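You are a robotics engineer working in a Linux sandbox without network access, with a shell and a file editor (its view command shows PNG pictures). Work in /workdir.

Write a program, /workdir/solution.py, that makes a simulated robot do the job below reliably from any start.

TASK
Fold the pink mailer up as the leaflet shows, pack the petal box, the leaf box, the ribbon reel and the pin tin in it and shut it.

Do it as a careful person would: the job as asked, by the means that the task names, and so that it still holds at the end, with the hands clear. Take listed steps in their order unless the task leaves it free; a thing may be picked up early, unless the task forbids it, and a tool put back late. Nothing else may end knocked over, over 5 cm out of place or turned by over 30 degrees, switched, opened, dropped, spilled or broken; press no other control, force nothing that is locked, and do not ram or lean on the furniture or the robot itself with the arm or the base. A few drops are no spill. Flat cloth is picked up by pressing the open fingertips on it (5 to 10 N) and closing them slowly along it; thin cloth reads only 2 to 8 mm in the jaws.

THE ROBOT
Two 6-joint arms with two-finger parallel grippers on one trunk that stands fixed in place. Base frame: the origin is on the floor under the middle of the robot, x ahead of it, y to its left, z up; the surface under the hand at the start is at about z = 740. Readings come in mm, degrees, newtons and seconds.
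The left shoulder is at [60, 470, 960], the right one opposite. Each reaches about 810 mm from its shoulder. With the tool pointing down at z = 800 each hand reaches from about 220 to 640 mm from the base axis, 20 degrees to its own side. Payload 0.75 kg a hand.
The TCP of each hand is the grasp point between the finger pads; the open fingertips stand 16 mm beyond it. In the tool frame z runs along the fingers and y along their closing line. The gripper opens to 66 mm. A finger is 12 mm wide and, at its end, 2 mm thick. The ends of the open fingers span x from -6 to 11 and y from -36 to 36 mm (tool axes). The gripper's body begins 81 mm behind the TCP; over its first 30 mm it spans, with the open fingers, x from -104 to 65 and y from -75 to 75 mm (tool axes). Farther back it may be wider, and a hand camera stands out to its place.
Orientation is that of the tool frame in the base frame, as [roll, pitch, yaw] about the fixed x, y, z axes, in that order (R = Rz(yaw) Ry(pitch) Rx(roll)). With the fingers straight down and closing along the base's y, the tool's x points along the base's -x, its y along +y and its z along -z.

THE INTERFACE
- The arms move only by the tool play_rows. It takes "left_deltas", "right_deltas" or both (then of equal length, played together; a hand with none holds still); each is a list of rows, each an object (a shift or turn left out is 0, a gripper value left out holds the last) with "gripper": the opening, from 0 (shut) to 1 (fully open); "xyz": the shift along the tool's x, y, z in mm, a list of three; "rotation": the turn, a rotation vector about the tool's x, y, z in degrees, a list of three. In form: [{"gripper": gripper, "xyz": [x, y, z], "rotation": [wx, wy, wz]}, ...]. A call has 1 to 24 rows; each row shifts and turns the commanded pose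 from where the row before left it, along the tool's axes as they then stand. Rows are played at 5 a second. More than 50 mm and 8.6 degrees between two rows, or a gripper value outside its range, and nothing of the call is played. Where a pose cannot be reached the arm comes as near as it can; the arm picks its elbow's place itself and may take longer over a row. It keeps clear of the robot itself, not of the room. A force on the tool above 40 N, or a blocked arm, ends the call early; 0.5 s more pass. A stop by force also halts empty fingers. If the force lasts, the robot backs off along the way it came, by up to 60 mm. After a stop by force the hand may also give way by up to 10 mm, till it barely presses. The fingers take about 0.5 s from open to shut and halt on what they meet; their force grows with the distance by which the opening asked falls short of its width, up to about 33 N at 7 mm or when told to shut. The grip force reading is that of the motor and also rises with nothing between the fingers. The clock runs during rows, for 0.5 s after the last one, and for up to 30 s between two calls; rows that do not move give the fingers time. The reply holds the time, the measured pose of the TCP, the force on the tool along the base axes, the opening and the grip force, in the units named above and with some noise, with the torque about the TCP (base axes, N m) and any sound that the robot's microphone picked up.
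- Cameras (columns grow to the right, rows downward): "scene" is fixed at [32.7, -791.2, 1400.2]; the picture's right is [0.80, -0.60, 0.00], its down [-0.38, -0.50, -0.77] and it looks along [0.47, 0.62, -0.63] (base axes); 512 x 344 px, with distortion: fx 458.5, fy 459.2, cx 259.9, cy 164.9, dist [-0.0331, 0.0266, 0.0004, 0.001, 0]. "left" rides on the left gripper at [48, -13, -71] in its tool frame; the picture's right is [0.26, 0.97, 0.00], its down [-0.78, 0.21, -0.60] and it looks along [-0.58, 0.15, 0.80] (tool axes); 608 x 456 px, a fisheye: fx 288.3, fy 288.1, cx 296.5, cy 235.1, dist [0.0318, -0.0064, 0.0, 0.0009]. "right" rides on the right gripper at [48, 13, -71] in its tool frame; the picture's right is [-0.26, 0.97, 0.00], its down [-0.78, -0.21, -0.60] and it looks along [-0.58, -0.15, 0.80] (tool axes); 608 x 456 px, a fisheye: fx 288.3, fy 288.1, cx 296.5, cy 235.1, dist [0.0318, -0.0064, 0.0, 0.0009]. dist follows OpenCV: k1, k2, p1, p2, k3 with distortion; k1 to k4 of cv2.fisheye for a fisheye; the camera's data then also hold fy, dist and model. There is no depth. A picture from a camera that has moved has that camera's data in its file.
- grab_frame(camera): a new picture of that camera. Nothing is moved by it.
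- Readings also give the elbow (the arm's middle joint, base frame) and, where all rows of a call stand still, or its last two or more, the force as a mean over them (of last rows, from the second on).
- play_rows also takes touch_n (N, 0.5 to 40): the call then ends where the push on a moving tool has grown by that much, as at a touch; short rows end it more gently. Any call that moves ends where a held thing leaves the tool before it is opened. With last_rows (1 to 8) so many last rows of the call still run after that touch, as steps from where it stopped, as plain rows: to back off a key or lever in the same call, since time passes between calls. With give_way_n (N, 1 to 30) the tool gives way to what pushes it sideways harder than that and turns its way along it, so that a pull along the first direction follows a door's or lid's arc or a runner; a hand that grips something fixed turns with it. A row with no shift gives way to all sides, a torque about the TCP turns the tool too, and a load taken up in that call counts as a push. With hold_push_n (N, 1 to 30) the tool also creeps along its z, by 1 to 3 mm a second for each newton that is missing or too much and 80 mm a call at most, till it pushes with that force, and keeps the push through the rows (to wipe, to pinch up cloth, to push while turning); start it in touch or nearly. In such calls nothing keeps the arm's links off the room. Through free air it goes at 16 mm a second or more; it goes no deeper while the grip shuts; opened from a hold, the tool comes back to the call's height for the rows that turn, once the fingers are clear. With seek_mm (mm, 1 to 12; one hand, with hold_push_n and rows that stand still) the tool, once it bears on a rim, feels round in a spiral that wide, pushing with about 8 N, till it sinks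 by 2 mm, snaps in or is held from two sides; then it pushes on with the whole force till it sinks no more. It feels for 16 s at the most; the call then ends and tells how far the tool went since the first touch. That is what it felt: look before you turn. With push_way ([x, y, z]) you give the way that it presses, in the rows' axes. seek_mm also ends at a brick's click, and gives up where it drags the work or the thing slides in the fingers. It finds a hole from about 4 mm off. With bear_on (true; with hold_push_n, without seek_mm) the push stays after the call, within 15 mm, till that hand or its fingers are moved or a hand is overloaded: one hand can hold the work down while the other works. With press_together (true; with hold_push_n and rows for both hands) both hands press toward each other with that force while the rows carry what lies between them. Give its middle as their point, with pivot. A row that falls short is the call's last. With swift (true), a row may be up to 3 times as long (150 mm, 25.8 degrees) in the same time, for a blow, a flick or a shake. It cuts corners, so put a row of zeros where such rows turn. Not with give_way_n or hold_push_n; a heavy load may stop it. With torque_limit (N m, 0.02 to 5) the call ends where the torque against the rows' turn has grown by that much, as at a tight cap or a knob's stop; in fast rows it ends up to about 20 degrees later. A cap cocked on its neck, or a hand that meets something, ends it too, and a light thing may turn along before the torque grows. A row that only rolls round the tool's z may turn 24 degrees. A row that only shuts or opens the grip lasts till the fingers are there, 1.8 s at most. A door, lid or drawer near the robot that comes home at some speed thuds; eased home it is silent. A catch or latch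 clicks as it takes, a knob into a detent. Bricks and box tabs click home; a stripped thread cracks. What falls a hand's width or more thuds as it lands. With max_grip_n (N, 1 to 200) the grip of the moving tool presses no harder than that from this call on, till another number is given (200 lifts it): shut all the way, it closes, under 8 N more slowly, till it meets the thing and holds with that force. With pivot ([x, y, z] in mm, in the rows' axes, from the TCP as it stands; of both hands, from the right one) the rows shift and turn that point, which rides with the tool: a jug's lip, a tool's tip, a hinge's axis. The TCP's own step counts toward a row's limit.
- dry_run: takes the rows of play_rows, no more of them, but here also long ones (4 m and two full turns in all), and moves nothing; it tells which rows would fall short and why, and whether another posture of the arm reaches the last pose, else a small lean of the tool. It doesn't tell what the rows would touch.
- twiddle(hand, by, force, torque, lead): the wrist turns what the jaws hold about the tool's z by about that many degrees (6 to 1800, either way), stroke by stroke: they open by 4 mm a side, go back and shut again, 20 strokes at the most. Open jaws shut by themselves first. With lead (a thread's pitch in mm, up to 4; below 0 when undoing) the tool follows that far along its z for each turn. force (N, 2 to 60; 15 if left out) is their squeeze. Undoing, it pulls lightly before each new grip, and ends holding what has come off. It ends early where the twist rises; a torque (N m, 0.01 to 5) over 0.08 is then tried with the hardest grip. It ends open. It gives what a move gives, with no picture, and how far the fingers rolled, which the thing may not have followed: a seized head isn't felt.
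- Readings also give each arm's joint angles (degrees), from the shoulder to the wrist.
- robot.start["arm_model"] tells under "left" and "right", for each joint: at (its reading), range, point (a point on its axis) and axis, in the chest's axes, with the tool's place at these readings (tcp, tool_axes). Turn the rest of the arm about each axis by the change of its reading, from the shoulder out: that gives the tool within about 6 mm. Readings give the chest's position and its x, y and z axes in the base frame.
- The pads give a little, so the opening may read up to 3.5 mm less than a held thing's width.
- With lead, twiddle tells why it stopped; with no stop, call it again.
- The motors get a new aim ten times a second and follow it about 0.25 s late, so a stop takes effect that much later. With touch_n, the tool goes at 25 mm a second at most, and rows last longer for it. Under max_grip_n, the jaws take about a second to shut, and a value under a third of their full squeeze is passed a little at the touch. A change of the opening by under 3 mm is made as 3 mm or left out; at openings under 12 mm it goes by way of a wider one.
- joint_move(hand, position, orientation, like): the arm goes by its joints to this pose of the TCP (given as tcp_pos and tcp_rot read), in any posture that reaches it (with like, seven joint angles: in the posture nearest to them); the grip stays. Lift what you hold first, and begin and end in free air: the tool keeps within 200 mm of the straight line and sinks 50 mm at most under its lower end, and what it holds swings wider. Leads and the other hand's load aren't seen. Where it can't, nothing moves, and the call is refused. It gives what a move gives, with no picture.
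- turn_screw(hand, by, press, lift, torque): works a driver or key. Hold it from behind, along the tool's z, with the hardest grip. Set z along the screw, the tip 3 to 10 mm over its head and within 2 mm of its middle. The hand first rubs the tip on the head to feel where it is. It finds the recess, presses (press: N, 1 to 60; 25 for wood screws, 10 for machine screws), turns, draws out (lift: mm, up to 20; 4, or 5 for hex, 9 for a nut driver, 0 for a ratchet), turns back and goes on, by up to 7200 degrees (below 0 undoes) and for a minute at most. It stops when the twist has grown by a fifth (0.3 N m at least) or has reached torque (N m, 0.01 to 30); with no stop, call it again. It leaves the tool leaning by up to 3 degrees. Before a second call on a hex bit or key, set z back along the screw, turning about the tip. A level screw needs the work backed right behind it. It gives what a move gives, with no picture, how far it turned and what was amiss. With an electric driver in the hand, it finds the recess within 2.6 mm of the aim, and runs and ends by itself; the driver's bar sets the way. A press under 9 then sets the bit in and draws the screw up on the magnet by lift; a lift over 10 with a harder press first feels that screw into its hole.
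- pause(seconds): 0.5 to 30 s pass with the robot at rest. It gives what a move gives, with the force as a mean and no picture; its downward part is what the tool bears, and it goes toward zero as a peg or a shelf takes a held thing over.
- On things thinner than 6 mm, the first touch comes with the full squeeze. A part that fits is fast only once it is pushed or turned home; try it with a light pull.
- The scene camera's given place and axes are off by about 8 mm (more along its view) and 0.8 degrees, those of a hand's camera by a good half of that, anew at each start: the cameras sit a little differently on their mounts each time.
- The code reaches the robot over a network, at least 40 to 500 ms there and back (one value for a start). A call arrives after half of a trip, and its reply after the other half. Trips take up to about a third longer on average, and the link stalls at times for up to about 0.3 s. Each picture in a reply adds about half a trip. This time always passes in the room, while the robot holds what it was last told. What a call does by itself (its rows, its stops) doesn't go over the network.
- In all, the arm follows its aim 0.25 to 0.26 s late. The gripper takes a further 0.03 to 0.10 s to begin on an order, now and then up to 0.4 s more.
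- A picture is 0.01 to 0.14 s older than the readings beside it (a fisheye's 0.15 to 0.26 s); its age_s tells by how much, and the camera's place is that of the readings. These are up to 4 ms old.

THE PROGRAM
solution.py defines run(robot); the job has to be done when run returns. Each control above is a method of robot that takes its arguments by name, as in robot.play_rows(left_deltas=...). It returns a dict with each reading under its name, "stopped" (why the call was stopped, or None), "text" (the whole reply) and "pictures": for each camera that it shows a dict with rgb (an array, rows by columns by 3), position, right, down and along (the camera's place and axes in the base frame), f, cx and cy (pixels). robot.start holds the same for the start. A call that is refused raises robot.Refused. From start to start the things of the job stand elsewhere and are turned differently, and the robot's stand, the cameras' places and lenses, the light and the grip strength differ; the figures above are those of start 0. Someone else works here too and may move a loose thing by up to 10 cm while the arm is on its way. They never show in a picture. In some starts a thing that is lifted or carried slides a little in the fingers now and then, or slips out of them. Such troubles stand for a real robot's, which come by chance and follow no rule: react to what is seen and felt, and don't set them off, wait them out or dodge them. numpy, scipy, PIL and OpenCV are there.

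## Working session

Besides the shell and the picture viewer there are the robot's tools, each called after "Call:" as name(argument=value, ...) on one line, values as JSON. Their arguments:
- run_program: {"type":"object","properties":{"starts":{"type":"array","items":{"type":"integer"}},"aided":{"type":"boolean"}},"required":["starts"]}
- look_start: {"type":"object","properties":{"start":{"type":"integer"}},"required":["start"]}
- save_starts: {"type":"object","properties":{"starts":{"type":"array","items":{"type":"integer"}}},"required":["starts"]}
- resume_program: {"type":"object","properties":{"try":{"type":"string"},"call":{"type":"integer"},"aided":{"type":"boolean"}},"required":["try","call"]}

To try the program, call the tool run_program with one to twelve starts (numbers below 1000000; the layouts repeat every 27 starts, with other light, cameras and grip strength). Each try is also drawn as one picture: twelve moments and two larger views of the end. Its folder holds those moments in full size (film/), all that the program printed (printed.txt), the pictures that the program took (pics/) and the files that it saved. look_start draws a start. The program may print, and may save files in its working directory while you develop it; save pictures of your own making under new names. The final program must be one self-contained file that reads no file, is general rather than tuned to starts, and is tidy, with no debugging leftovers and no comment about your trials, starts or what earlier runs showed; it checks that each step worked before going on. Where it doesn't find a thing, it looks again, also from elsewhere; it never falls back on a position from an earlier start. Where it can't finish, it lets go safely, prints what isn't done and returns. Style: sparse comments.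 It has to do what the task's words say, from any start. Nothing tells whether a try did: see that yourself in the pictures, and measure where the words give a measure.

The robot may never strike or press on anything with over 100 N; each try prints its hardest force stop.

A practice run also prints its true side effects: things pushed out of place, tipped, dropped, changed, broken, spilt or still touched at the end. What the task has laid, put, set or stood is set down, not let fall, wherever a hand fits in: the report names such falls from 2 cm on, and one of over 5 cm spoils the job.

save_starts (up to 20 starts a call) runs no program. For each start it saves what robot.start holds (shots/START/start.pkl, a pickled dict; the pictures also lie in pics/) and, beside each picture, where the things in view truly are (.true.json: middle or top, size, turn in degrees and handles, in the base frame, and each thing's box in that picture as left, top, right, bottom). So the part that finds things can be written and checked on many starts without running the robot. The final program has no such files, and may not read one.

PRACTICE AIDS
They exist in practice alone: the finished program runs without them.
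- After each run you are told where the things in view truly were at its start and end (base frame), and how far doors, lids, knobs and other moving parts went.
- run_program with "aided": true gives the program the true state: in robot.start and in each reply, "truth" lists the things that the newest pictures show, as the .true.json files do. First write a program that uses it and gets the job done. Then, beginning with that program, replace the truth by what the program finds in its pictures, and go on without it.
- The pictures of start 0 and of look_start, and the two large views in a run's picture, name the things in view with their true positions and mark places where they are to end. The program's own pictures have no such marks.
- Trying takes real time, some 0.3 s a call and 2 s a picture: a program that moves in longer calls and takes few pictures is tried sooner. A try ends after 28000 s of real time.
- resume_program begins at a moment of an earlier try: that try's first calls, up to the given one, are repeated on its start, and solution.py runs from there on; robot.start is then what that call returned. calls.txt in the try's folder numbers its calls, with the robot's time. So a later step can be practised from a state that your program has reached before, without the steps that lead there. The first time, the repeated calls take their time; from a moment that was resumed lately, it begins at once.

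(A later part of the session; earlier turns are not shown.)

```bash
cd /workdir && cat src/h_folds.py src/i_start.py src/j_things.py src/z_run.py fake.py
```

```text
# ---------------------------------------------------------------- folding

class Crease:
    """The plane across a crease at one place along it. Angles count from the panel's flat position."""

    def __init__(self, mailer, name, along, camera=1):
        parent, point, axis = PANELS[name][:3]
        R, p = mailer.frames()[parent]
        self.origin = R @ (vec(*point, 0) + np.abs(axis) * along) + p
        self.axis, self.up = R @ axis, R[:, 2]
        self.out = np.cross(self.up, self.axis)
        self.camera = self.axis * camera

    def ray(self, angle):
        return self.out * cos(angle) + self.up * sin(angle)

    def at(self, angle, radius, under=0.0):
        return self.origin + self.ray(angle) * radius + self.ray(angle - 90) * under

    def plane(self, p):
        return vec((p - self.origin) @ self.out, (p - self.origin) @ self.up)

    def tool(self, angle):
        return frame(-self.ray(angle), x=self.camera)

    def outer_finger(self, p, angle, width):
        """The pose, with the wrist toward that angle, that has the outer fingertip at p."""
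        return p + self.ray(angle + 90) * width / 2, self.tool(angle)


def ease(arm, poses, width=OPEN):
    """How far the arm stays from its limits along these poses; below zero it cannot follow them."""
    least, q = 40.0, None
    for pose in poses:
        q = arm.joints_for(*pose, q)
        if q is None:
            return -50.0
        least = min(least, (q - LOW).min() - 8, (HIGH - q).min() - 8, q[2] - 30, q[4] - 14, plate_gap(arm, q, width))
    return least


# ---------------------------------------------------------------- getting to know the bench

# For the left hand: the fingertips' place, the way they point and the side of the camera.
CALIBRATION_VIEWS = (
    ((380, 30, 880), (0.2, -0.3, -1), (-1, 0, 0)), ((330, 0, 850), (0.2, -0.3, -1), (-1, 1, 0)),
    ((320, 20, 815), (0, -0.7, -1), (0, 1, 0)), ((300, 50, 830), (0, 0, -1), (1, 1, 0)),
    ((290, 50, 830), (-0.25, 0, -1), (-1, 0, 0)), ((330, 120, 810), (0, 0.1, -1), (-1, -0.6, 0)),
    ((370, 80, 830), (0.6, 0, -1), (-1, 0, 0)))
SURVEY_VIEWS = (((480, 220, 930), (0.45, 0, -1), (-1, 0, 0)), ((460, 370, 950), (0.25, 0, -1), (-1, 0, 0)),
                ((310, 370, 950), (-0.2, 0, -1), (-1, 0, 0)))


def tour(bench, arm, views, shift=0.0):
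    flip, cameras = vec(1, arm.side, 1), []
    for p, z, x in views:
        q = arm.joints_for(p * flip + shift * EY, frame(z * flip, x=x * flip))
        if q is not None:
            bench.body.play({arm: arm.swing(q, 200, OPEN)}, rest=1, free=True)
            cameras.append(bench.body.picture(arm.hand))
    return cameras


def calibrate(bench):
    """Measures the flat blank, and by it the errors of both arms and their cameras. Gives all pictures taken."""
    body, mounts = bench.body, [arm.mount for arm in bench.arms]
    for arm in bench.arms:
        body.jump(arm, arm.joints_for(vec(300, 380 * arm.side, 980), DOWN))
    _, blank = match_blank([body.picture('scene')], range(-180, 180, 4), (350, 0), 200)
    for _ in range(3):
        close, far = [], []
        for arm, mount in zip(bench.arms, mounts):
            arm.mount, arm.offset = mount, np.zeros(6)
            close += tour(bench, arm, CALIBRATION_VIEWS, blank[1] / 2)
            far += tour(bench, arm, SURVEY_VIEWS)
            fit_mount(arm, [camera for camera in close if camera.arm is arm])
        for camera in close:
            camera.arm.place_camera(camera, camera.q)
        _, blank = match_blank(close[::2], range(-180, 180, 4), (350, 0), 200)
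        used, seats = [camera for camera in close if align_camera(camera, blank)], [arm.mount for arm in bench.arms]
        while all(sum(camera.arm is arm for camera in used) >= 5 for arm in bench.arms):
            place, misses = fit_arms(bench.arms, used, blank, seats)
            if max(misses) < 1.5:
                bench.mailer = Mailer(*place)
                for camera in close + far:
                    camera.arm.place_camera(camera, camera.q)
                return close + far
            del used[int(np.argmax(misses))]
    raise Failed('the flat mailer was not found')


def sight(bench, thing, cameras, reach=np.inf):
    """Looks for a thing in these pictures, within reach of where it was last seen."""
    allowed = bench.table.open > 0
    if thing.place is not None:
        allowed &= np.linalg.norm(GRID - thing.place[:2], axis=-1) < reach
    found = [thing.fit(camera, start) for camera in cameras for start in thing.guesses(camera, allowed)]
    place, sure = max(found, key=lambda f: f[1], default=(None, 0))
    if sure > 0.55:
        thing.place = place
    return sure > 0.55


def search(bench, thing):
    """Looks for a thing all over the table."""
    for arm in sorted(bench.arms, key=lambda arm: 0 if thing.place is None else -arm.side * thing.place[1]):
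        bench.park(bench.other(arm))
        flip = vec(1, arm.side, 1)
        for p, z, x in SURVEY_VIEWS + (((330, 200, 950), (0, 0, -1), (-1, 0, 0)), ((400, 330, 900), (0, -0.3, -1), (0, 1, 0))):
            q = arm.joints_for(p * flip, frame(z * flip, x=x * flip))
            if q is not None and bench.room(arm, q, OPEN, bench.obstacles(arm)).min() > 0:
                bench.swing(arm, q, OPEN)
                if sight(bench, thing, [bench.body.picture(arm.hand)]):
                    return
    raise Failed(f'the {thing.name} was not found')


def survey(bench):
    cameras = calibrate(bench)
    bench.table = Table(cameras, bench.mailer)
    for thing in bench.things:
        if not sight(bench, thing, cameras):
            search(bench, thing)


# ---------------------------------------------------------------- handling the things

GRASP_Z, CARRY_Z, GENTLE = 5.0, 34.0, 8
BOX_STATION = vec(365, 0, -90)


def grips(bench, arm, thing):
    """Tool turns with which the arm can take the thing, the most upright and comfortable first."""
    near = [other.points() for other in bench.things if other is not thing and other.base < 1]
    near = np.concatenate(near + [np.zeros((0, 3))])
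    obstacles, p = bench.obstacles(arm), thing.middle(GRASP_Z)
    for lean in (0, 10, 20, 30, 40):
        found = []
        for yaw in range(0, 360, 20) if thing.round else thing.place[2] + vec(0, 180):
            for R in (frame(-EZ, x=rot_z(yaw)[:, 0]) @ rot_y(tilt) for tilt in {lean, -lean}):
                comfort = ease(arm, [(p + EZ * z, R) for z in (0, 45, 90)])
                if comfort < 0:
                    continue
                q = arm.joints_for(p, R)
                room = bench.room(arm, q, OPEN, obstacles)[[0, 4]].min() + 7
                room = min(room, gaps((p, R), OPEN, near)[0], hand_points((p, R), OPEN)[:len(CASING_POINTS), 2].min() - TABLE - 25)
                if room > 0:
                    found.append((min(comfort, 15) + 2 * min(room, 12) - abs(q[5] + 90) / 20, R))
        if found:
            return max(found, key=lambda f: f[0])[1]
    return None


def hover(bench, arm, thing, R):
    """Comes down over the thing in stages, looking at each. Gives the tool's turn, or None if the thing has gone."""
    body = bench.body
    for height in (90, 30, 30, 30):
        place = thing.place
        if height > 50:
            bench.travel(arm, thing.middle(GRASP_Z + height), R, OPEN)
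        else:
            body.move(arm, thing.middle(GRASP_Z + height), R, free=True, rest=1)
            body.settle(arm)
        if not sight(bench, thing, [body.picture(arm.hand)], 130):
            return None
        turn = 0 if thing.round else wrap(thing.place[2] - place[2], 180)
        moved = norm((thing.place - place)[:2])
        if moved > 25 or abs(turn) > 15:
            return None
        R = rot_z(turn) @ R
        if height < 50 and moved < 8:
            return R
    return None


def holds(arm, thing):
    return -6 < arm.width - thing.width < 4


def pick(bench, thing):
    """Takes the thing up, a little above the table. Gives the arm that holds it."""
    body = bench.body
    for attempt in range(8):
        if attempt in (3, 6) or thing.place is None:
            search(bench, thing)
        for arm in sorted(bench.arms, key=lambda arm: -arm.side * thing.place[1]):
            bench.park(bench.other(arm))
            R = grips(bench, arm, thing)
            if R is not None:
                break
        R = None if R is None else hover(bench, arm, thing, R)
        if R is None:
            continue
        p = thing.middle(GRASP_Z)
        body.move(arm, p + EZ * 20, R, speed=60, free=True)
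        body.settle(arm)
        body.move(arm, p, speed=40)
        body.stay(arm, 5, grip=0, max_grip_n=GENTLE)
        if holds(arm, thing):
            body.move(arm, p + EZ * (CARRY_Z - GRASP_Z), speed=50)
            if holds(arm, thing):
                return arm
        bench.let_go(arm, OPEN, EZ * 60)
    raise Failed(f'the {thing.name} could not be picked up')


def low_way(arm, p, R):
    """Poses straight across to p, the wrist turning the way that its joints allow."""
    goal, start = arm.joints_for(p, R), arm.target()[0]
    if goal is None:
        raise Failed(f'the {arm.hand} arm cannot reach {np.round(p)}')
    return [(start + (p - start) * t, arm.pose_at(arm.aim + (goal - arm.aim) * t)[1]) for t in np.linspace(0, 1, 9)[1:]]


def set_down(bench, arm, thing, p, opening):
    """Lowers the thing till it stands, with the fingertips at p, and lets go. Tells whether it was still held."""
    body = bench.body
    body.move(arm, p + EZ * 9, speed=50, free=True)
    body.settle(arm)
    held = holds(arm, thing)
    if held:
        body.move(arm, p - EZ, speed=20, push=-2 * EZ, rest=1)
    body.stay(arm, 4, grip=min(OPEN, thing.width + opening), max_grip_n=200)
    body.stay(arm, 1, push=NO_PUSH)
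    body.move(arm, vec(*p[:2], TABLE + 75), speed=50)
    return held


def work_area(bench):
    """The cells of the table that the mailer and the low hands will pass over."""
    station = flat_station(bench)
    mask = np.any([footprint(Mailer(*place)) for place in slide(bench.mailer.place, station)], 0)
    for place in (station, BOX_STATION):
        mask |= np.linalg.norm(GRID - place[:2], axis=-1) < 210
    for place, x, ys in ((station, 60, (0, 310)), (BOX_STATION, 260, (-45, 45))):
        local = (GRID - place[:2]) @ rot_z(place[2])[:2, :2]
        mask |= (np.abs(local[..., 0]) < x) & (local[..., 1] > ys[0]) & (local[..., 1] < ys[1])
    return mask


def out_of_the_way(bench, thing, area):
    arm = bench.left if thing.place[1] > 0 else bench.right
    upright = ease(arm, [(thing.middle(z), DOWN) for z in (GRASP_Z, 95)]) > 0
    return upright and np.linalg.norm(GRID[area] - thing.place[:2], axis=1).min() > thing.length / 2 + 25


def put_aside(bench, thing, area):
    arm = pick(bench, thing)
    start, R = arm.target()
    free = (cv2.erode(bench.table.open, disc(7), borderValue=0) > 0) & (cv2.dilate(area.astype(np.uint8), disc(7.5)) == 0)
    free &= GRID[..., 1] * arm.side > 0
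    for other in bench.things:
        free &= other is thing or np.linalg.norm(GRID - other.place[:2], axis=-1) > 100
    places = sorted(GRID[free], key=lambda p: norm(p - start[:2]) + 0.5 * norm(p - (340, 380 * arm.side)))
    for p in (vec(*place, TABLE + GRASP_Z) for place in places):
        if min(ease(arm, [(p + EZ * z, turn) for z in (0, 90)]) for turn in (R, DOWN)) > 8:
            bench.body.play({arm: arm.line(low_way(arm, vec(*p[:2], start[2]), R), 80)}, free=True)
            break
    else:
        p = vec(*start[:2], TABLE + GRASP_Z)
    if set_down(bench, arm, thing, p, 20):
        thing.place = vec(*p[:2], thing.place[2])
    else:
        search(bench, thing)


def clear_table(bench):
    area = work_area(bench)
    for thing in sorted(bench.things, key=lambda thing: -abs(thing.place[1])):
        bench.until(f'put the {thing.name} aside', lambda: out_of_the_way(bench, thing, area), lambda: put_aside(bench, thing, area))


def packed(bench, thing):
    if thing.place is None or thing.base < 1:
        return False
    x, y, _ = bench.mailer.local(thing.corners(thing.place)).T
    return np.abs(x).max() < 69 and y.min() > -48 and y.max() < 55


def put_in(bench, thing, below):
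    """Stands a box on the mailer's floor, on the side that it comes from, or a round thing on a box."""
    body, mailer = bench.body, bench.mailer
    arm = pick(bench, thing)
    x = mailer.local(below.middle())[0] if below else -arm.side * (47 - 0.75 * thing.width / 2)
    base = CARD + (below.height if below else 0)
    R, over = frame(-EZ, x=mailer.R[:, 1]), CARD + WALL_H + 7 + GRASP_Z
    body.play({arm: arm.line(low_way(arm, mailer.at(-arm.side * 215, 3, CARRY_Z), R), 90)}, free=True)
    if holds(arm, thing):
        body.play({arm: arm.line([(mailer.at(u, 3, z), R) for u, z in ((-arm.side * 175, CARRY_Z), (-arm.side * 145, over))], 70)}, free=True)
        body.play({arm: arm.line([(mailer.at(x, 3, over), R)], 70)}, free=True)
        body.settle(arm, within=2)
    if holds(arm, thing):
        set_down(bench, arm, thing, mailer.at(x, 3, base + GRASP_Z), 7)
    body.move(arm, arm.target()[0] + EZ * 45, grip=OPEN, rest=2, max_grip_n=200)
    thing.place, thing.base = vec(*mailer.at(x, 3)[:2], 0), base
    seen = sight(bench, thing, [body.picture(arm.hand)], 50)
    bench.expect(shift=3, turn=2)
    bench.look(arm)
    if not seen:
        thing.base = 0.0
        search(bench, thing)


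def pack(bench):
    petals, leaves, reel, tin = bench.things
    for thing, below in ((petals, None), (leaves, None), (reel, petals), (tin, leaves)):
        bench.until(f'pack the {thing.name}', lambda: packed(bench, thing), lambda: put_in(bench, thing, below))


def run(robot):
    bench = Bench(robot)
    try:
        survey(bench)
        clear_table(bench)
        build_sides(bench, bench.other(raise_walls(bench)))
        pack(bench)
        shut_lid(bench)
    except (Failed, robot.Refused) as failure:
        print(f'Not done: {failure}.')
    if bench.table:
        bench.back_off()
        for arm in bench.arms:
            bench.park(arm)
from util import *
exec(open('/workdir/src/z_run.py').read())
import inspect, traceback
class Refused(Exception): pass
class Fake:
    Refused=Refused
    def __init__(s,start):
        s.start=pickle.load(open(f'/workdir/shots/{start}/start.pkl','rb')); s.t=0; s.n=0; s.pics=0; s.worst={}
        s.cmd={h:read_pose(s.start,h) for h in HANDS}; s.q={h:np.delete(np.array(s.start[h+'_joint angles']),2) for h in HANDS}; s.w={h:66.0 for h in HANDS}; s.bench=None
    def reply(s,**k):
        r={'stopped':None,'time_s':s.t,**k}; s.n+=1
        for h in HANDS:
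            p,R=s.cmd[h]; r[h+'_tcp_pos']=p; r[h+'_tcp_rot']=Rotation.from_matrix(R).as_euler('xyz',degrees=True); r[h+'_joint angles']=np.insert(s.q[h],2,0); r[h+'_grip_width']=s.w[h]; r[h+'_ft_force']=[0,0,0]
        return r
    def names(s):
        f=sys._getframe(2); out=[]
        while f: out.append(f.f_code.co_name); f=f.f_back
        return out
    def note(s,k,v,names):
        if v<s.worst.get(k,(1e9,))[0]: s.worst[k]=(round(float(v)),'<'.join(n for n in names if n not in ('play','move','stay','until','<lambda>','<module>','play_rows','main','swing','travel','_run','worker','mapstar','run','_bootstrap','_launch','_repopulate_pool','_repopulate_pool_static','Pool','Process','__init__','_Popen','start'))[:45])
    def play_rows(s,**k):
        names=s.names(); n=max(len(k.get(h+'_deltas',[])) for h in HANDS); assert 0<n<=24; s.t+=0.2*n+0.8; extra={}
        for i in range(n):
            for h in HANDS:
                if h+'_deltas' not in k: continue
                r=k[h+'_deltas'][i]; p,R=s.cmd[h]; assert norm(r['xyz'])<=50 and norm(r['rotation'])<=8.6
                s.cmd[h]=p+R@r['xyz'],R@rot(r['rotation']); q=inverse(h,*s.cmd[h],s.q[h])
                if q is None: s.note('unreach',-1,names)
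                else: s.note('jump',-np.abs(q-s.q[h]).max(),names); s.q[h]=q; s.note('limit',min((q-LOW).min(),(HIGH-q).min()),names)
                if 'gripper' in r:
                    w=r['gripper']*66; arm=s.bench.arms[HANDS.index(h)]
                    if 'pick' in names and w<1: w=s.thing.width
                    elif w<1 and 'press' not in names and 'approach' not in names: w=8.3 if 'hold_side' in names or 'roll' in names else 6 if 'pinch_wing' in names else 2
                    elif 'pry' in names and 30<w<48: w=w+11
                    s.w[h]=w
        if s.bench.table:
            for a in s.bench.arms:
                if a.hand+'_deltas' in k:
                    P=a.target(); o=s.bench.other(a); pts=hand_points(P,s.w[a.hand])
                    s.note('hands',min(gaps(P,s.w[a.hand],hand_points(o.target(),s.w[o.hand]))),names); s.note('casing z',pts[:len(CASING_POINTS),2].min()-TABLE,names)
                    s.note('plate',plate_gap(a,a.aim,s.w[a.hand]),names); s.note('leaflet',s.bench.table.room_behind(pts),names)
        return s.reply(heard='click, click') if 'roll' in names and 'move' in names and 'let_go' not in names else s.reply()
    def joint_move(s,hand,position,orientation,like):
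        s.cmd[hand]=vec(*position),rpy(orientation); s.q[hand]=np.delete(np.array(like),2); s.t+=3; return s.reply()
    def pause(s,seconds): s.t+=seconds; return s.reply()
def look(self,arm,*wanted,focus=(0,0)):
    v=list(self.views(arm,self.mailer.at(*focus))); r=self.body.robot; r.note('views',len(v),r.names()); r.pics+=1
    if not v: raise Failed('no view')
    self.swing(arm,v[0],OPEN)
Bench.look=look
def sight(bench,thing,cameras,reach=0): bench.body.robot.thing=thing; bench.body.robot.pics+=1; return True
import util; util.sight=sight
Body.picture=lambda s,n:None
Droop.learn=lambda *a:None
Arm.sag=lambda s,q:np.zeros(6)
Body.settle=lambda *a,**k:None
Body.insist=lambda *a,**k:None
_cf=Arm.command_for
def cf(s,q,push):
    _cf(s,q,push); return forward(s.hand,q)
Arm.command_for=cf
def main(start):
    t0=time.time(); r=Fake(start); bench=r.bench=Bench(r); T=truth(start); m=T['pink mailer']; bench.mailer=Mailer(*m['centre'][:2],m['yaw'])
    tb=bench.table=Table.__new__(Table); tb.edge=float(np.clip(m['centre'][0]-118,130,250)); tb.ends=np.where(np.abs(GRID_Y)<190,tb.edge+400,tb.edge+500)
    tb.open=((GRID[...,0]>tb.edge)&(GRID[...,0]<tb.ends[None])&(GRID[...,1]>-520)&(GRID[...,1]<560)).astype(np.uint8)
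    for t in bench.things: t.place=vec(*T[t.name]['centre'][:2],T[t.name]['yaw'])
    for a in bench.arms: bench.body.jump(a,bench.home(a))
    before=[t.place.copy() for t in bench.things]; out=''
    try:
        clear_table(bench); out+=' aside '+' '.join('%s>%s'%(b[:2].astype(int),t.place[:2].astype(int)) for b,t in zip(before,bench.things) if norm(b-t.place)>1)
        build_sides(bench,bench.other(raise_walls(bench))); pack(bench); shut_lid(bench)
    except Exception as e: out+=' FAIL '+repr(e)+' '+' '.join(f.name for f in traceback.extract_tb(e.__traceback__))
    return f'{start} t={r.t:.0f} calls={r.n} pics={r.pics} cpu={time.time()-t0:.0f}{out}\n     '+' | '.join(f'{k} {v[0]} {v[1][:28]}' for k,v in r.worst.items() if v[0]<dict(jump=-14,limit=7,hands=0,plate=8,leaflet=25,views=3,unreach=0).get(k,14))
if __name__=='__main__':
    from multiprocessing import Pool
    with Pool(2) as p:
        for line in p.imap(main,[int(a) for a in sys.argv[1:]]): print(line,flush=True)
```

```bash
cd /workdir && cat src/k_walls.py src/l_lid.py
```

```text
# ---------------------------------------------------------------- raising the front and back walls

PADS = [(x * s, y) for s in (1, -1) for x, y in ((110, -80), (110, 80), (118, 0), (55, 165))] + [(0, 185), (0, -80)]


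def flat_station(bench):
    """Where the blank lies best for its long walls: across the robot, the front wall toward one arm."""
    s = 1 if abs(wrap(bench.mailer.state['yaw'] + 165)) < abs(wrap(bench.mailer.state['yaw'] + 15)) else -1
    return vec(np.clip(bench.table.edge + 170, 315, 380), 50 * s, -90 - 75 * s)


def slide(start, goal, count=13):
    """Places from start to goal, keeping toward the robot for as long as may be."""
    way = vec(*(goal - start)[:2], wrap(goal[2] - start[2]))
    return [start + way * (t * t if way[0] > 0 else t * (2 - t), t, t) for t in np.linspace(0, 1, count)]


def near(mailer, goal, shift, turn):
    return norm((mailer.place - goal)[:2]) < shift and abs(wrap(mailer.place[2] - goal[2])) < turn


def drag(bench, goal, force=8):
    """Slides the flat blank with a fingertip of each hand pressed on it."""
    body, mailer, places = bench.body, bench.mailer, slide(bench.mailer.place, goal)
    turns = {arm: leaning((0, 25 * arm.side), (-1, 0)) for arm in bench.arms}
    for count in (13, 9, 6, 4):
        ways = {pad: np.array([Mailer(*place).at(*pad, 2) for place in places[:count]]) for pad in PADS}
        left, right = ({pad: way for pad, way in ways.items() if way[:, 0].min() > bench.table.edge + 25
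                        and ease(arm, [(way[0] + EZ * 45, turns[arm])] + [(p, turns[arm]) for p in way], 0) > 0}.values()
                       for arm in bench.arms)
        apart, *pair = max((((a - b)[:, 1].min() + 0.3 * norm(a[0] - b[0]), a, b) for a in left for b in right
                            if (a - b)[:, 1].min() > 90), key=lambda option: option[0], default=(0,))
        if apart:
            break
    else:
        raise Failed('the blank is out of reach')
    plans = {}
    for arm in bench.arms:
        bench.park(arm)
    for arm, way in zip(bench.arms, pair):
        bench.press(arm, way[0] + EZ, turns[arm], force)
        plans[arm] = [(arm.joints_for(a + (b - a) * t, turns[arm], arm.aim), 0, force * (0.3 * (b - a) / max(norm(b - a), 3) - EZ))
                      for a, b in zip(way, way[1:]) for t in (0.33, 0.67, 1)]
    body.play(plans, rest=1)
    mailer.state.update(zip(POSE, places[count - 1]))
    bench.expect(shift=12, turn=5)
    for arm in bench.arms:
        bench.let_go(arm, 0, EZ * 50)
    bench.park(bench.right)
    bench.look(bench.left)


def best_crease(bench, arm, name, alongs, poses):
    options = [Crease(bench.mailer, name, along, camera) for along in alongs for camera in (1, -1)]
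    return max(options, key=lambda crease: ease(arm, poses(crease)))


def pry(bench, arm, name, depth):
    """Lifts the edge of a flat panel: one fingertip pins the card before the crease, the other rubs the edge up."""
    body, lean = bench.body, 27

    def rocked(crease, anchor, angle, width):
        return anchor + crease.ray(angle - 90) * width / 2, crease.tool(angle)

    def poses(crease):
        return [rocked(crease, crease.at(0, depth + 4 - OPEN, -CARD / 2), angle, OPEN) for angle in (87, 100, 90 + lean)]

    crease = best_crease(bench, arm, name, (-30, 30), poses)
    p, R = poses(crease)[0]
    bench.park(bench.other(arm))
    bench.approach(arm, (p, R), EZ * 45, EZ * 6, OPEN, 1.2)
    body.move(arm, p - EZ * 2, speed=20, push=-3 * EZ)
    body.play({arm: arm.stay(1, (OPEN + depth + 6) / 2) + arm.stay(2, depth + 6)})
    outward = np.sign(R[:, 1] @ crease.out)
    arm.lever = -outward * 20
    body.stay(arm, 3, push=-15 * EZ - 1.5 * crease.out)
    body.stay(arm, 6, grip=depth - 8, max_grip_n=10)
    arm.lever = -outward * arm.width / 2
    anchor = arm.target()[0] - crease.ray(-3) * arm.width / 2
    body.play({arm: [(arm.joints_for(*rocked(crease, anchor, angle, arm.width), arm.aim), arm.grip, arm.push)
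                     for angle in np.linspace(87, 90 + lean, 24)[1:]]}, rest=10)
    body.stay(arm, 3, grip=OPEN, max_grip_n=200)
    bench.let_go(arm, OPEN, crease.ray(70) * 45)
    bench.expect({name: (5, 6)}, 8, 3)
    bench.look(arm, name, focus=bench.mailer.local(crease.origin)[:2] * 0.7)


def hook(bench, arm, crease, angle, depth, wrist, floor):
    """Brings the outer fingertip along the table under a panel's lifted edge. Gives its place."""
    edge, way = crease.at(angle, depth, CARD / 2), crease.ray(wrist - 5.6)
    tip = edge - way * (crease.plane(edge)[1] - floor) / way[2]
    bench.approach(arm, crease.outer_finger(tip, wrist, 30), edge - tip + crease.out * 15 + EZ * 35, crease.out * 10, 30, 1.2)
    return tip, way


def raise_front(bench, arm):
    body, mailer, other, wrist = bench.body, bench.mailer, bench.other(arm), 52
    angle = mailer.state['front']
    if angle < 2.5:
        return pry(bench, arm, 'front', 53.2)

    def finger(crease, p):
        return crease.outer_finger(p, wrist, 30)

    def arc(start, end):
        return [finger(crease, crease.at(t, 41, CARD / 2)) for t in np.linspace(start, end, 2 + int(abs(end - start) / 12))[1:]]

    crease = best_crease(bench, arm, 'front', (-30, 30), lambda c: [finger(c, c.at(t, 43)) for t in (5, 90, 160)])
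    bench.park(arm)
    bench.press(other, *mailer.hand_pose((0, 15, 3), (0, 42), (arm.side, 0)), 16)
    if angle < 22:
        tip, way = hook(bench, arm, crease, angle, 53.2, wrist, -0.5)
        under = norm(crease.at(angle, 53.2, CARD / 2) - tip)
        body.move(arm, *finger(crease, tip), speed=30, push=-2 * crease.out)
        body.play({arm: arm.line([finger(crease, crease.at(t, 53.2, CARD / 2) - way * k) for t, k in (
            (angle + 8, under + 1), (max(28, angle + 14), (under + 13) / 2), (42, 12))], 30, push=2 * crease.ray(120))})
        angle = 42
    else:
        angle -= 14
        bench.approach(arm, finger(crease, crease.at(angle, 41, CARD / 2)), crease.ray(wrist) * 50, NO_PUSH, 30, 2)
    for top in (100, 130, 151):
        body.play({arm: arm.line(arc(angle, top), 50, push=crease.ray(top + 90) * min(0.06 * top, 8))}, rest=2)
        angle = top
    body.pause(12)
    body.play({arm: arm.line(arc(angle, 70), 50, push=NO_PUSH)})
    body.move(arm, arm.target()[0] + crease.ray(60) * 40)
    bench.expect({'front': (88, 30), 'left front ear': (-8, 12), 'right front ear': (-8, 12)})
    bench.let_go(other, 0, EZ * 45 + mailer.R[:, 1] * 20)
    bench.park(other)
    bench.look(arm, 'front')


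def raise_back(bench, arm):
    """Slips a finger under the lid, pinches it and folds the back wall by it; the lid stays bent open."""
    body, mailer, other, wrist = bench.body, bench.mailer, bench.other(arm), 55
    angle, s = mailer.state['back'], other.side
    if angle < 30 and mailer.state['flap'] + angle < 2.5:
        return pry(bench, arm, 'flap', 47.8)

    def pinch(angle, lid):
        return crease.at(angle, WALL_H) + crease.ray(lid) * 69, crease.tool(lid)

    def arc(start, end):
        return [pinch(t, min(t, wrist)) for t in np.linspace(start, end, 2 + int(abs(end - start) / 10))[1:]]

    flap = best_crease(bench, arm, 'flap', (0,), lambda c: [c.outer_finger(c.at(t, 45), w, 30) for t, w in ((5, 60), (90, 100))])
    crease = Crease(mailer, 'back', 0)
    crease.camera = flap.camera
    bench.park(arm)
    bench.press(other, *mailer.hand_pose((-45 * s, -12, 3), (-14 * s, -14), (s, 0)), 16)
    if angle < 30:
        tip, _ = hook(bench, arm, flap, mailer.state['flap'], 47.8, 60, 0.5)
        body.move(arm, tip - 2 * crease.out + flap.ray(150) * 15, speed=30)
        body.play({arm: arm.line([crease.outer_finger(crease.at(t, r, CARD / 2), w, 30) for t, r, w in (
            (6, 196, 52), (12, 190, 42), (18, 175, 36), (21, 150, 33), (22, 122, 32))], 50)})
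        angle = 24
        body.move(arm, crease.at(angle, 122), crease.tool(30), speed=30, grip=0, rest=3)
    else:
        p, R = pinch(angle, angle + mailer.state['lid'])
        bench.approach(arm, (p, R), -R[:, 2] * 105, -R[:, 2] * 90, 55)
        body.move(arm, p, speed=50)
        body.stay(arm, 4, grip=0)
    if arm.width > 0.8:
        for top in (top for top in (55, 90, 130, 160) if top > angle):
            push = crease.ray(top + 90) * min(0.06 * top, 8) - 2 * crease.ray(top)
            body.play({arm: arm.line(arc(angle, top), 40, push=push)}, rest=2)
            angle = top
        body.pause(20)
        body.play({arm: arm.line(arc(angle, 90), 40, push=NO_PUSH)}, rest=1)
        bench.expect({'back': (86, 15), 'lid': (-51, 15), 'left back ear': (-25, 15), 'right back ear': (-25, 15),
                      'left wing': (1, 3), 'right wing': (1, 3), 'flap': (None, 4), 'front': (None, 4)})
    else:
        bench.expect({name: (None, 8) for name in ('back', 'lid', 'flap')})
    bench.let_go(arm, 60, crease.ray(50) * 100)
    bench.let_go(other, 0, EZ * 70)
    bench.park(other)
    bench.look(arm, 'back', 'lid', focus=(0, 50))


def raise_walls(bench):
    mailer, station = bench.mailer, flat_station(bench)
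    front = bench.left if station[1] > 0 else bench.right
    bench.until('turn the blank', lambda: near(mailer, station, 22, 8), lambda: drag(bench, station), 6)
    bench.until('lift the flap', lambda: mailer.state['flap'] >= 2.5, lambda: pry(bench, bench.other(front), 'flap', 47.8), 8)
    bench.until('raise the front wall', lambda: mailer.state['front'] > 72, lambda: raise_front(bench, front), 10)
    bench.until('raise the back wall', lambda: mailer.state['back'] > 68, lambda: raise_back(bench, bench.other(front)), 6)
    return front


# ---------------------------------------------------------------- the side walls

def hold_front(bench, arm):
    """Pinches the front wall and carries the mailer by it to where both arms reach its sides."""
    body, mailer, s = bench.body, bench.mailer, arm.side

    def pinch(z, place):
        return Mailer(*place).hand_pose((-55 * s, -HALF_W - 1, z), (-28 * s, 0), (s, 0))

    p, R = pinch(22, mailer.place)
    p = p + mailer.R[:, 1] * 35 * sin(mailer.state['front'] - 90)
    bench.park(bench.other(arm))
    bench.approach(arm, (p, R), -R[:, 2] * 60, -R[:, 2] * 42, 35)
    body.move(arm, *pinch(22, mailer.place), speed=40)
    body.stay(arm, 4, grip=0)
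    if arm.width < 0.8:
        raise Failed('the front wall was missed')
    if not near(mailer, BOX_STATION, 12, 5):
        body.play({arm: arm.line([pinch(40, place) for place in slide(mailer.place, BOX_STATION, 9)], 60)}, free=True)
        mailer.state.update(zip(POSE, BOX_STATION))
        body.settle(arm)
        body.move(arm, *pinch(22, mailer.place), speed=30, push=-3 * EZ)
    body.stay(arm, 3, push=-12 * EZ)
    bench.holder = arm
    bench.expect({'front': (90, 3), 'back': (None, 3), 'lid': (None, 3), arm.hand + ' front ear': (None, 10),
                  arm.hand + ' back ear': (None, 5)}, 8, 4)


def hold_side(bench, arm):
    body = bench.body
    crease = side_crease(bench, arm)
    p = crease.origin - crease.out * 3 + EZ * 22
    bench.approach(arm, (p, crease.tool(90)), EZ * 55, EZ * 40, 36, 2)
    body.move(arm, p, speed=40)
    body.stay(arm, 4, grip=0)
    body.stay(arm, 3, push=-12 * EZ)
    if arm.width < 4:
        raise Failed('the side wall was missed')
    if bench.holder:
        bench.let_go(bench.holder, 30)
    bench.holder = arm
    bench.expect()


def side_crease(bench, arm):
    crease = Crease(bench.mailer, arm.hand + ' outer', 0)
    crease.camera = -bench.mailer.R[:, 1]
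    return crease


def locked(bench, arm):
    outer, top, inner = (bench.mailer.state[arm.hand + part] for part in (' outer', ' top', ' inner'))
    return outer > 82 and top + inner > 160


def steady(bench, arm):
    """Has the other hand hold the mailer for this one."""
    other = bench.other(arm)
    if bench.holder is not other:
        (hold_side if locked(bench, other) else hold_front)(bench, other)
        bench.look(arm, 'back', arm.hand + ' back ear', arm.hand + ' front ear')


def fold_ear(bench, arm, end):
    steady(bench, arm)
    body, mailer, name = bench.body, bench.mailer, f'{arm.hand} {end} ear'
    s, e, start = -arm.side, 1 if end == 'back' else -1, mailer.state[name] - 28

    def pose(t):
        lean = s * np.interp(t, (-30, 90, 170), (38, 22, 0)), -e * np.interp(t, (80, 170), (0, 22))
        return mailer.hand_pose((s * (EAR_X + 40 * cos(t)), e * (HALF_W - 40 * sin(t)), 13), lean, (-s, 0))

    def push(t):
        return mailer.R @ vec(-s * sin(t), -e * cos(t), 0) * np.clip(t / 60, 0.5, 2.6)

    p, R = pose(start)
    bench.approach(arm, (p, R), -R[:, 2] * 60, -R[:, 2] * 12, 0, 2)
    body.play({arm: arm.follow([(pose(t), 0, push(t)) for t in np.linspace(start, 160, 15)], 50)}, rest=2)
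    body.pause(6)
    body.play({arm: arm.line([pose(t) for t in (145, 130, 120)], 50, push=NO_PUSH)})
    body.move(arm, arm.target()[0] + EZ * 60)
    bench.expect({name: (98, 30), 'back': (None, 7)})
    bench.look(arm, name, 'back')


def trim_back(bench, arm):
    """Brings the back wall upright by its ear."""
    steady(bench, arm)
    body, mailer, name = bench.body, bench.mailer, arm.hand + ' back ear'
    crease = Crease(mailer, 'back', -84 * arm.side)
    p = crease.at(mailer.state['back'], 28, -32)
    bench.approach(arm, (p, frame(-EZ, x=-mailer.R[:, 1])), EZ * 50, EZ * 30, 35)
    body.move(arm, p, speed=40)
    body.stay(arm, 3, grip=0)
    body.move(arm, crease.at(92, 28, -32), speed=20, push=7 * crease.ray(230), rest=4)
    bench.let_go(arm, 25, EZ * 60)
    bench.expect({'back': (86, 6), name: (93, 6)})
    bench.look(arm, name, 'back')


def roll(bench, arm):
    """Raises the outer wall, rolls the inner one over the ears and clicks its tabs into the floor."""
    steady(bench, arm)
    body, mailer, holder, crease = bench.body, bench.mailer, bench.holder, side_crease(bench, arm)
    names = [arm.hand + part for part in (' outer', ' top', ' inner')]
    outer = mailer.state[names[0]]

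    def fingers(which, u, z, wrist, width):
        return crease.origin + crease.out * u + EZ * z + which * crease.ray(wrist - 90) * width / 2, crease.tool(wrist)

    def go(which, stations, push):
        push = crease.out * push[0] + EZ * push[1]
        body.play({arm: arm.follow([(fingers(which, *station), station[3], push) for station in stations])}, rest=2)

    if outer < 15:
        bench.approach(arm, fingers(1, 130, 3, 48, 0), crease.out * 5 + EZ * 37, NO_PUSH, 0, 2)
        p, R = holder.target()
        body.stay(holder, 2, push=NO_PUSH)
        body.move(holder, p + EZ * 25, rot(crease.axis * 4) @ R, speed=40)
        body.play({arm: arm.line([fingers(1, u, z, 48, 0) for u, z in ((92, 3), (90, 22))], 50)})
        body.move(holder, p, R, speed=30, push=-3 * EZ)
        body.stay(holder, 3, push=-12 * EZ)
    else:
        bench.approach(arm, fingers(1, 92 * cos(outer - 5), 92 * sin(outer - 5), 48, 0), crease.ray(48) * 30, NO_PUSH, 0, 3)
    go(1, [(92 * cos(t), 92 * sin(t), 48, 0) for t in (25, 40, 55, 70, 75) if t > outer - 5], (-1, 1))
    go(1, [(12, 89, 48, 0), (-8, 86, 48, 20)], (-2, 0))
    go(-1, [(25, 45, 48, 48)] * (outer >= 15) + [(3, 42, wrist, 48) for wrist in (48, 60, 75)] + [(3, 40, 90, 48)], (-1, -2))
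    go(-1, [(2, 22, 90, 34), (2, 20, 90, 26)], (0, -2))
    go(-1, [(1.4, 20, 90, 18), (1.4, 20, 90, 11)], (0, 0))
    clicks = body.clicks
    body.stay(arm, 5, grip=0, push=-5 * EZ)
    p = arm.target()[0]
    for wrist in (100, 105, 109):
        if body.clicks < clicks + 2:
            body.move(arm, p - EZ, crease.tool(wrist), speed=30, rest=2)
    body.move(arm, p, crease.tool(90), speed=30, rest=2)
    thick = arm.width > 4
    bench.let_go(arm, 30)
    bench.expect({name: (90, 4 if thick and body.clicks > clicks else 40) for name in names})
    bench.expect({arm.hand + ear: (90, 3) for ear in (' front ear', ' back ear')})
    bench.look(arm, names[0])
    for y in (0, -28, 28):
        if locked(bench, arm) and (y == 0 or body.clicks < clicks + 2):
            bench.press(arm, *mailer.hand_pose((-82 * arm.side, y, 56), (-10 * arm.side, 0), (arm.side, 0)), 17)
            bench.let_go(arm, 0, EZ * 40)


def build_sides(bench, first):
    state = bench.mailer.state
    for arm in (first, bench.other(first)):
        for end in ('back', 'front'):
            name = f'{arm.hand} {end} ear'
            bench.until(f'fold in the {name}', lambda: state[name] > 82, lambda: fold_ear(bench, arm, end))
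        bench.until('bring the back wall upright', lambda: state['back'] > 82, lambda: trim_back(bench, arm))
        bench.until(f'lock the {arm.hand} wall', lambda: locked(bench, arm), lambda: roll(bench, arm))
    if bench.holder:
        arm = bench.holder
        bench.park(bench.other(arm))
        bench.let_go(arm, 30)
        bench.expect({'lid': (None, 4)}, 8, 4)
        bench.look(arm, 'lid')


# ---------------------------------------------------------------- the lid

LID_HINGE, FLAP_HINGE = HALF_W + WALL_H, HALF_W + WALL_H + LID_L


def astride(mailer, arm, a, b):
    """The pose with one fingertip at a and the other at b, the wrist leaning to the arm's side."""
    y, side = unit(a - b), -arm.side * mailer.R[:, 0]
    up = np.cross(side, y)
    z = -(up * np.sign(up[2]) * cos(25) + side * sin(25))
    x = np.cross(y, z)
    return (a + b) / 2, frame(z, x=x * np.sign(x @ side))


def swing_lid(bench, arm, angle, push=None):
    crease, (p, R), start = Crease(bench.mailer, 'lid', 0), arm.target(), bench.mailer.state['lid']
    turns = [rot(crease.axis * t) for t in np.linspace(0, angle - start, 7)[1:]]
    bench.body.play({arm: arm.line([(crease.origin + turn @ (p - crease.origin), turn @ R) for turn in turns], 30, push=push)}, rest=2)
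    bench.expect({'lid': (angle, 4), 'back': (None, 1.5), 'flap': (None, 3)})


def take_lid(bench, arm):
    """Pinches the lid from the side, over its flat wing, and stands it upright."""
    body, s = bench.body, -arm.side
    R, p = bench.mailer.frames()['lid']
    p, R = R @ vec(52 * s, LID_HINGE + 38, 0) + p, frame(-R @ vec(s * cos(25), sin(25), 0), x=-R[:, 1])
    bench.park(bench.other(arm))
    bench.approach(arm, (p, R), -R[:, 2] * 90, -R[:, 2] * 80, 50)
    body.move(arm, p, speed=50)
    body.stay(arm, 4, grip=0)
    if arm.width < 0.8:
        raise Failed('the lid was missed')
    swing_lid(bench, arm, 8, -6 * EZ)
    bench.holder = arm


def open_fork(bench, arm):
    """Lets go of the lid and its folded wing, leaving the finger behind the lid where it is."""
    p, R = arm.target()
    inward = bench.mailer.frames()['lid'][0][:, 2]
    bench.body.stay(arm, 2, push=NO_PUSH)
    bench.body.play({arm: arm.follow([((p + inward * 26, R), OPEN, NO_PUSH)], 30)})
    bench.let_go(arm, OPEN, back=55)
    bench.expect({arm.hand + ' wing': (102, 12)})


def pinch_wing(bench, arm):
    """Folds a wing flat on the lid with one finger while the other stays behind the lid, and keeps hold of both."""
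    body, mailer, name = bench.body, bench.mailer, arm.hand + ' wing'
    crease, start = Crease(mailer, name, LID_HINGE + 62), mailer.state[name] - 30
    upward = mailer.frames()['lid'][0][:, 1]
    R = frame(-crease.out * cos(22) - upward * sin(22), x=upward)

    def station(t):
        p = crease.at(t, 32, 2.5)
        width = max(0, (p - crease.origin) @ crease.up + 4)
        return (p - crease.up * width / 2, R), width, crease.ray(t + 90) * np.interp(t, (0, 90, 130, 165), (1, 3.5, 3, 0))

    pose, width, _ = station(start)
    bench.approach(arm, pose, -R[:, 2] * 45, -R[:, 2] * 20, width, 2)
    body.play({arm: arm.follow([station(t) for t in np.linspace(start, 165, 17)], 40)}, rest=2)
    body.stay(arm, 4, grip=0)
    bench.expect({name: (172, 0.5)})
    if not 3.8 < arm.width < 10:
        open_fork(bench, arm)
        bench.expect({name: (50, 40)})
        bench.look(arm, name, 'lid', focus=(0, 40))
        return False
    body.stay(arm, 3, push=-6 * EZ)
    return True


def take_over_lid(bench, arm):
    """Has this hand hold the lid by its folded wing, and the other hand let go."""
    other, state = bench.other(arm), bench.mailer.state
    if not bench.holder and state[other.hand + ' wing'] < 35:
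        take_lid(bench, other)
        bench.look(arm, 'lid', focus=(0, 40))
    if bench.holder is not arm and pinch_wing(bench, arm):
        if bench.holder:
            bench.let_go(other, 40, back=90)
        bench.holder = arm
        bench.expect({'lid': (None, 3), other.hand + ' wing': (None, 3)})
        bench.look(other, 'lid', focus=(0, 40))


def fold_far_wing(bench, arm):
    take_over_lid(bench, bench.other(arm))
    if bench.holder is bench.other(arm) and pinch_wing(bench, arm):
        bench.body.pause(3)
        open_fork(bench, arm)
        swing_lid(bench, bench.holder, 25)
        bench.look(arm, 'lid', arm.hand + ' wing', focus=(0, 20))


def fold_flap(bench, arm):
    take_over_lid(bench, bench.other(arm))
    if bench.holder is not bench.other(arm):
        return
    if bench.mailer.state['lid'] < 18:
        swing_lid(bench, bench.holder, 25)
        bench.look(arm, 'lid', focus=(0, 20))
    body, crease, start = bench.body, Crease(bench.mailer, 'flap', 0), bench.mailer.state['flap'] - 30
    R = astride(bench.mailer, arm, crease.at(107, 34, 1.4), crease.at(180, 34, -1.4))[1]
    inward = R[:, 1] * np.sign(R[:, 1] @ crease.up)

    def station(t, force):
        width = np.interp(t, (60, 107), (56, 50))
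        return (crease.at(t, 34, 1.4) - inward * width / 2, R), width, crease.ray(t + 90) * force

    bench.approach(arm, station(start, 0)[0], -R[:, 2] * 45, -R[:, 2] * 20, 56)
    body.play({arm: arm.follow([station(t, np.interp(t, (0, 90), (1, 5))) for t in np.linspace(start, 118, 9)], 40)}, rest=2)
    body.play({arm: arm.follow([station(t, 0) for t in (90, 70, 50, 35)], 40)})
    body.move(arm, arm.target()[0] - R[:, 2] * 45)
    bench.expect({'flap': (61, 25), 'lid': (None, 4)})
    bench.look(arm, 'flap', focus=(0, 20))


def backstop(mailer, arm, gap=0):
    """The shut fingertips behind the back wall, the hand low at the side, clear of the lid."""
    s = -arm.side
    R = frame(-mailer.R @ vec(s * sin(52) * cos(24), sin(24), cos(52) * cos(24)), y=mailer.R[:, 1])
    return mailer.at(27 * s, HALF_W + 4.5 + gap, 36), R if R[2, 0] < 0 else R * (-1, -1, 1)


def straddle(mailer, arm, lid, flap):
    """The pose and opening with one fingertip on the flap and the other on the lid, when these stand at such angles."""
    crease = Crease(mailer, 'lid', 12 * arm.side)
    R, p = mailer.frames(lid=lid, flap=flap)['flap']
    front = R @ vec(12 * arm.side, FLAP_HINGE + 34, -1.6) + p
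    way, normal = crease.ray(np.clip(lid + flap / 2 - 90, 0, 26) - 90), crease.ray(lid - 90)
    width = np.clip((crease.at(lid, 0, 1.6) - front) @ normal / (way @ normal), 44 if lid < 35 else 20, OPEN)
    return astride(mailer, arm, front, front + way * width), float(width)


def closing_path(mailer):
    lid, flap = mailer.state['lid'], mailer.state['flap']
    path = ((20, 72), (32, 90), (42, 108), (50, 114), (57, 114), (63, 114), (67, 113), (70, 110))
    return [(lid, flap)] + [(max(a, min(lid, 55)), b) for a, b in path if b > flap]


def closing_ease(mailer, arm, other):
    return min(ease(other, [backstop(mailer, other, gap) for gap in (15, 0)], 0),
               ease(arm, [straddle(mailer, arm, *angles)[0] for angles in closing_path(mailer)]) + 8)


def tuck(bench):
    """Steers the flap behind the front wall with two fingertips while the other hand backs the mailer."""
    body, mailer = bench.body, bench.mailer
    if bench.holder:
        other = bench.holder
        bench.park(bench.other(other))
        open_fork(bench, other)
        bench.expect({'lid': (8, 8), 'flap': (None, 4)}, 12, 6)
        bench.look(other, 'lid', focus=(0, 20))
    arm = max(bench.arms, key=lambda arm: closing_ease(mailer, arm, bench.other(arm)))
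    other = bench.other(arm)
    bench.park(arm)
    p, R = backstop(mailer, other)
    bench.approach(other, (p, R), mailer.R[:, 1] * 14 - R[:, 2] * 30, mailer.R[:, 1] * 12, 0)
    body.move(other, p, speed=25)
    bench.expect({'lid': (None, 3), 'flap': (None, 3)})
    bench.look(arm, 'lid', 'flap', focus=(0, 10))
    body.move(other, *backstop(mailer, other), speed=25)
    path, crease = closing_path(mailer), Crease(mailer, 'lid', 12 * arm.side)
    pose, width = straddle(mailer, arm, *path[0])
    bench.approach(arm, pose, EZ * 40, EZ * 12, width)
    for angles in path:
        body.play({arm: arm.follow([(*straddle(mailer, arm, *angles), arm.push)], 30)}, rest=1)
        body.insist(arm, other)
    p, R = arm.target()
    radius = norm(crease.plane(p + R[:, 1] * np.sign(R[:, 1] @ mailer.R[:, 1]) * arm.grip / 2))
    for lid, tilt in ((75, 22), (80, 15), (86, 5), (92, 0)):
        rear = crease.at(lid, radius, 1.8)
        pose = astride(mailer, arm, rear + crease.ray(tilt + 90) * 60, rear)
        body.play({arm: arm.follow([(pose, 60, -4 * EZ)], 25), other: other.stay(2, push=NO_PUSH)}, rest=1)
    body.stay(arm, 4, push=-12 * EZ)
    body.pause(10)
    bench.let_go(arm, 60, EZ * 50)
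    bench.expect({'lid': (88, 20), 'flap': (88, 12)}, 10, 5)
    bench.let_go(other, 0, mailer.R[:, 1] * 10 - other.target()[1][:, 2] * 40)
    bench.park(other)
    bench.look(arm, 'lid')


def shut_lid(bench):
    state, left, right = bench.mailer.state, bench.left, bench.right
    bench.until('fold the right wing', lambda: state['right wing'] > 92, lambda: take_over_lid(bench, right))
    bench.until('fold the left wing', lambda: state['left wing'] > 92, lambda: fold_far_wing(bench, left))
    bench.until('fold the flap', lambda: state['flap'] > 45, lambda: fold_flap(bench, left))
    bench.until('shut the lid', lambda: state['lid'] > 86, lambda: tuck(bench))
```

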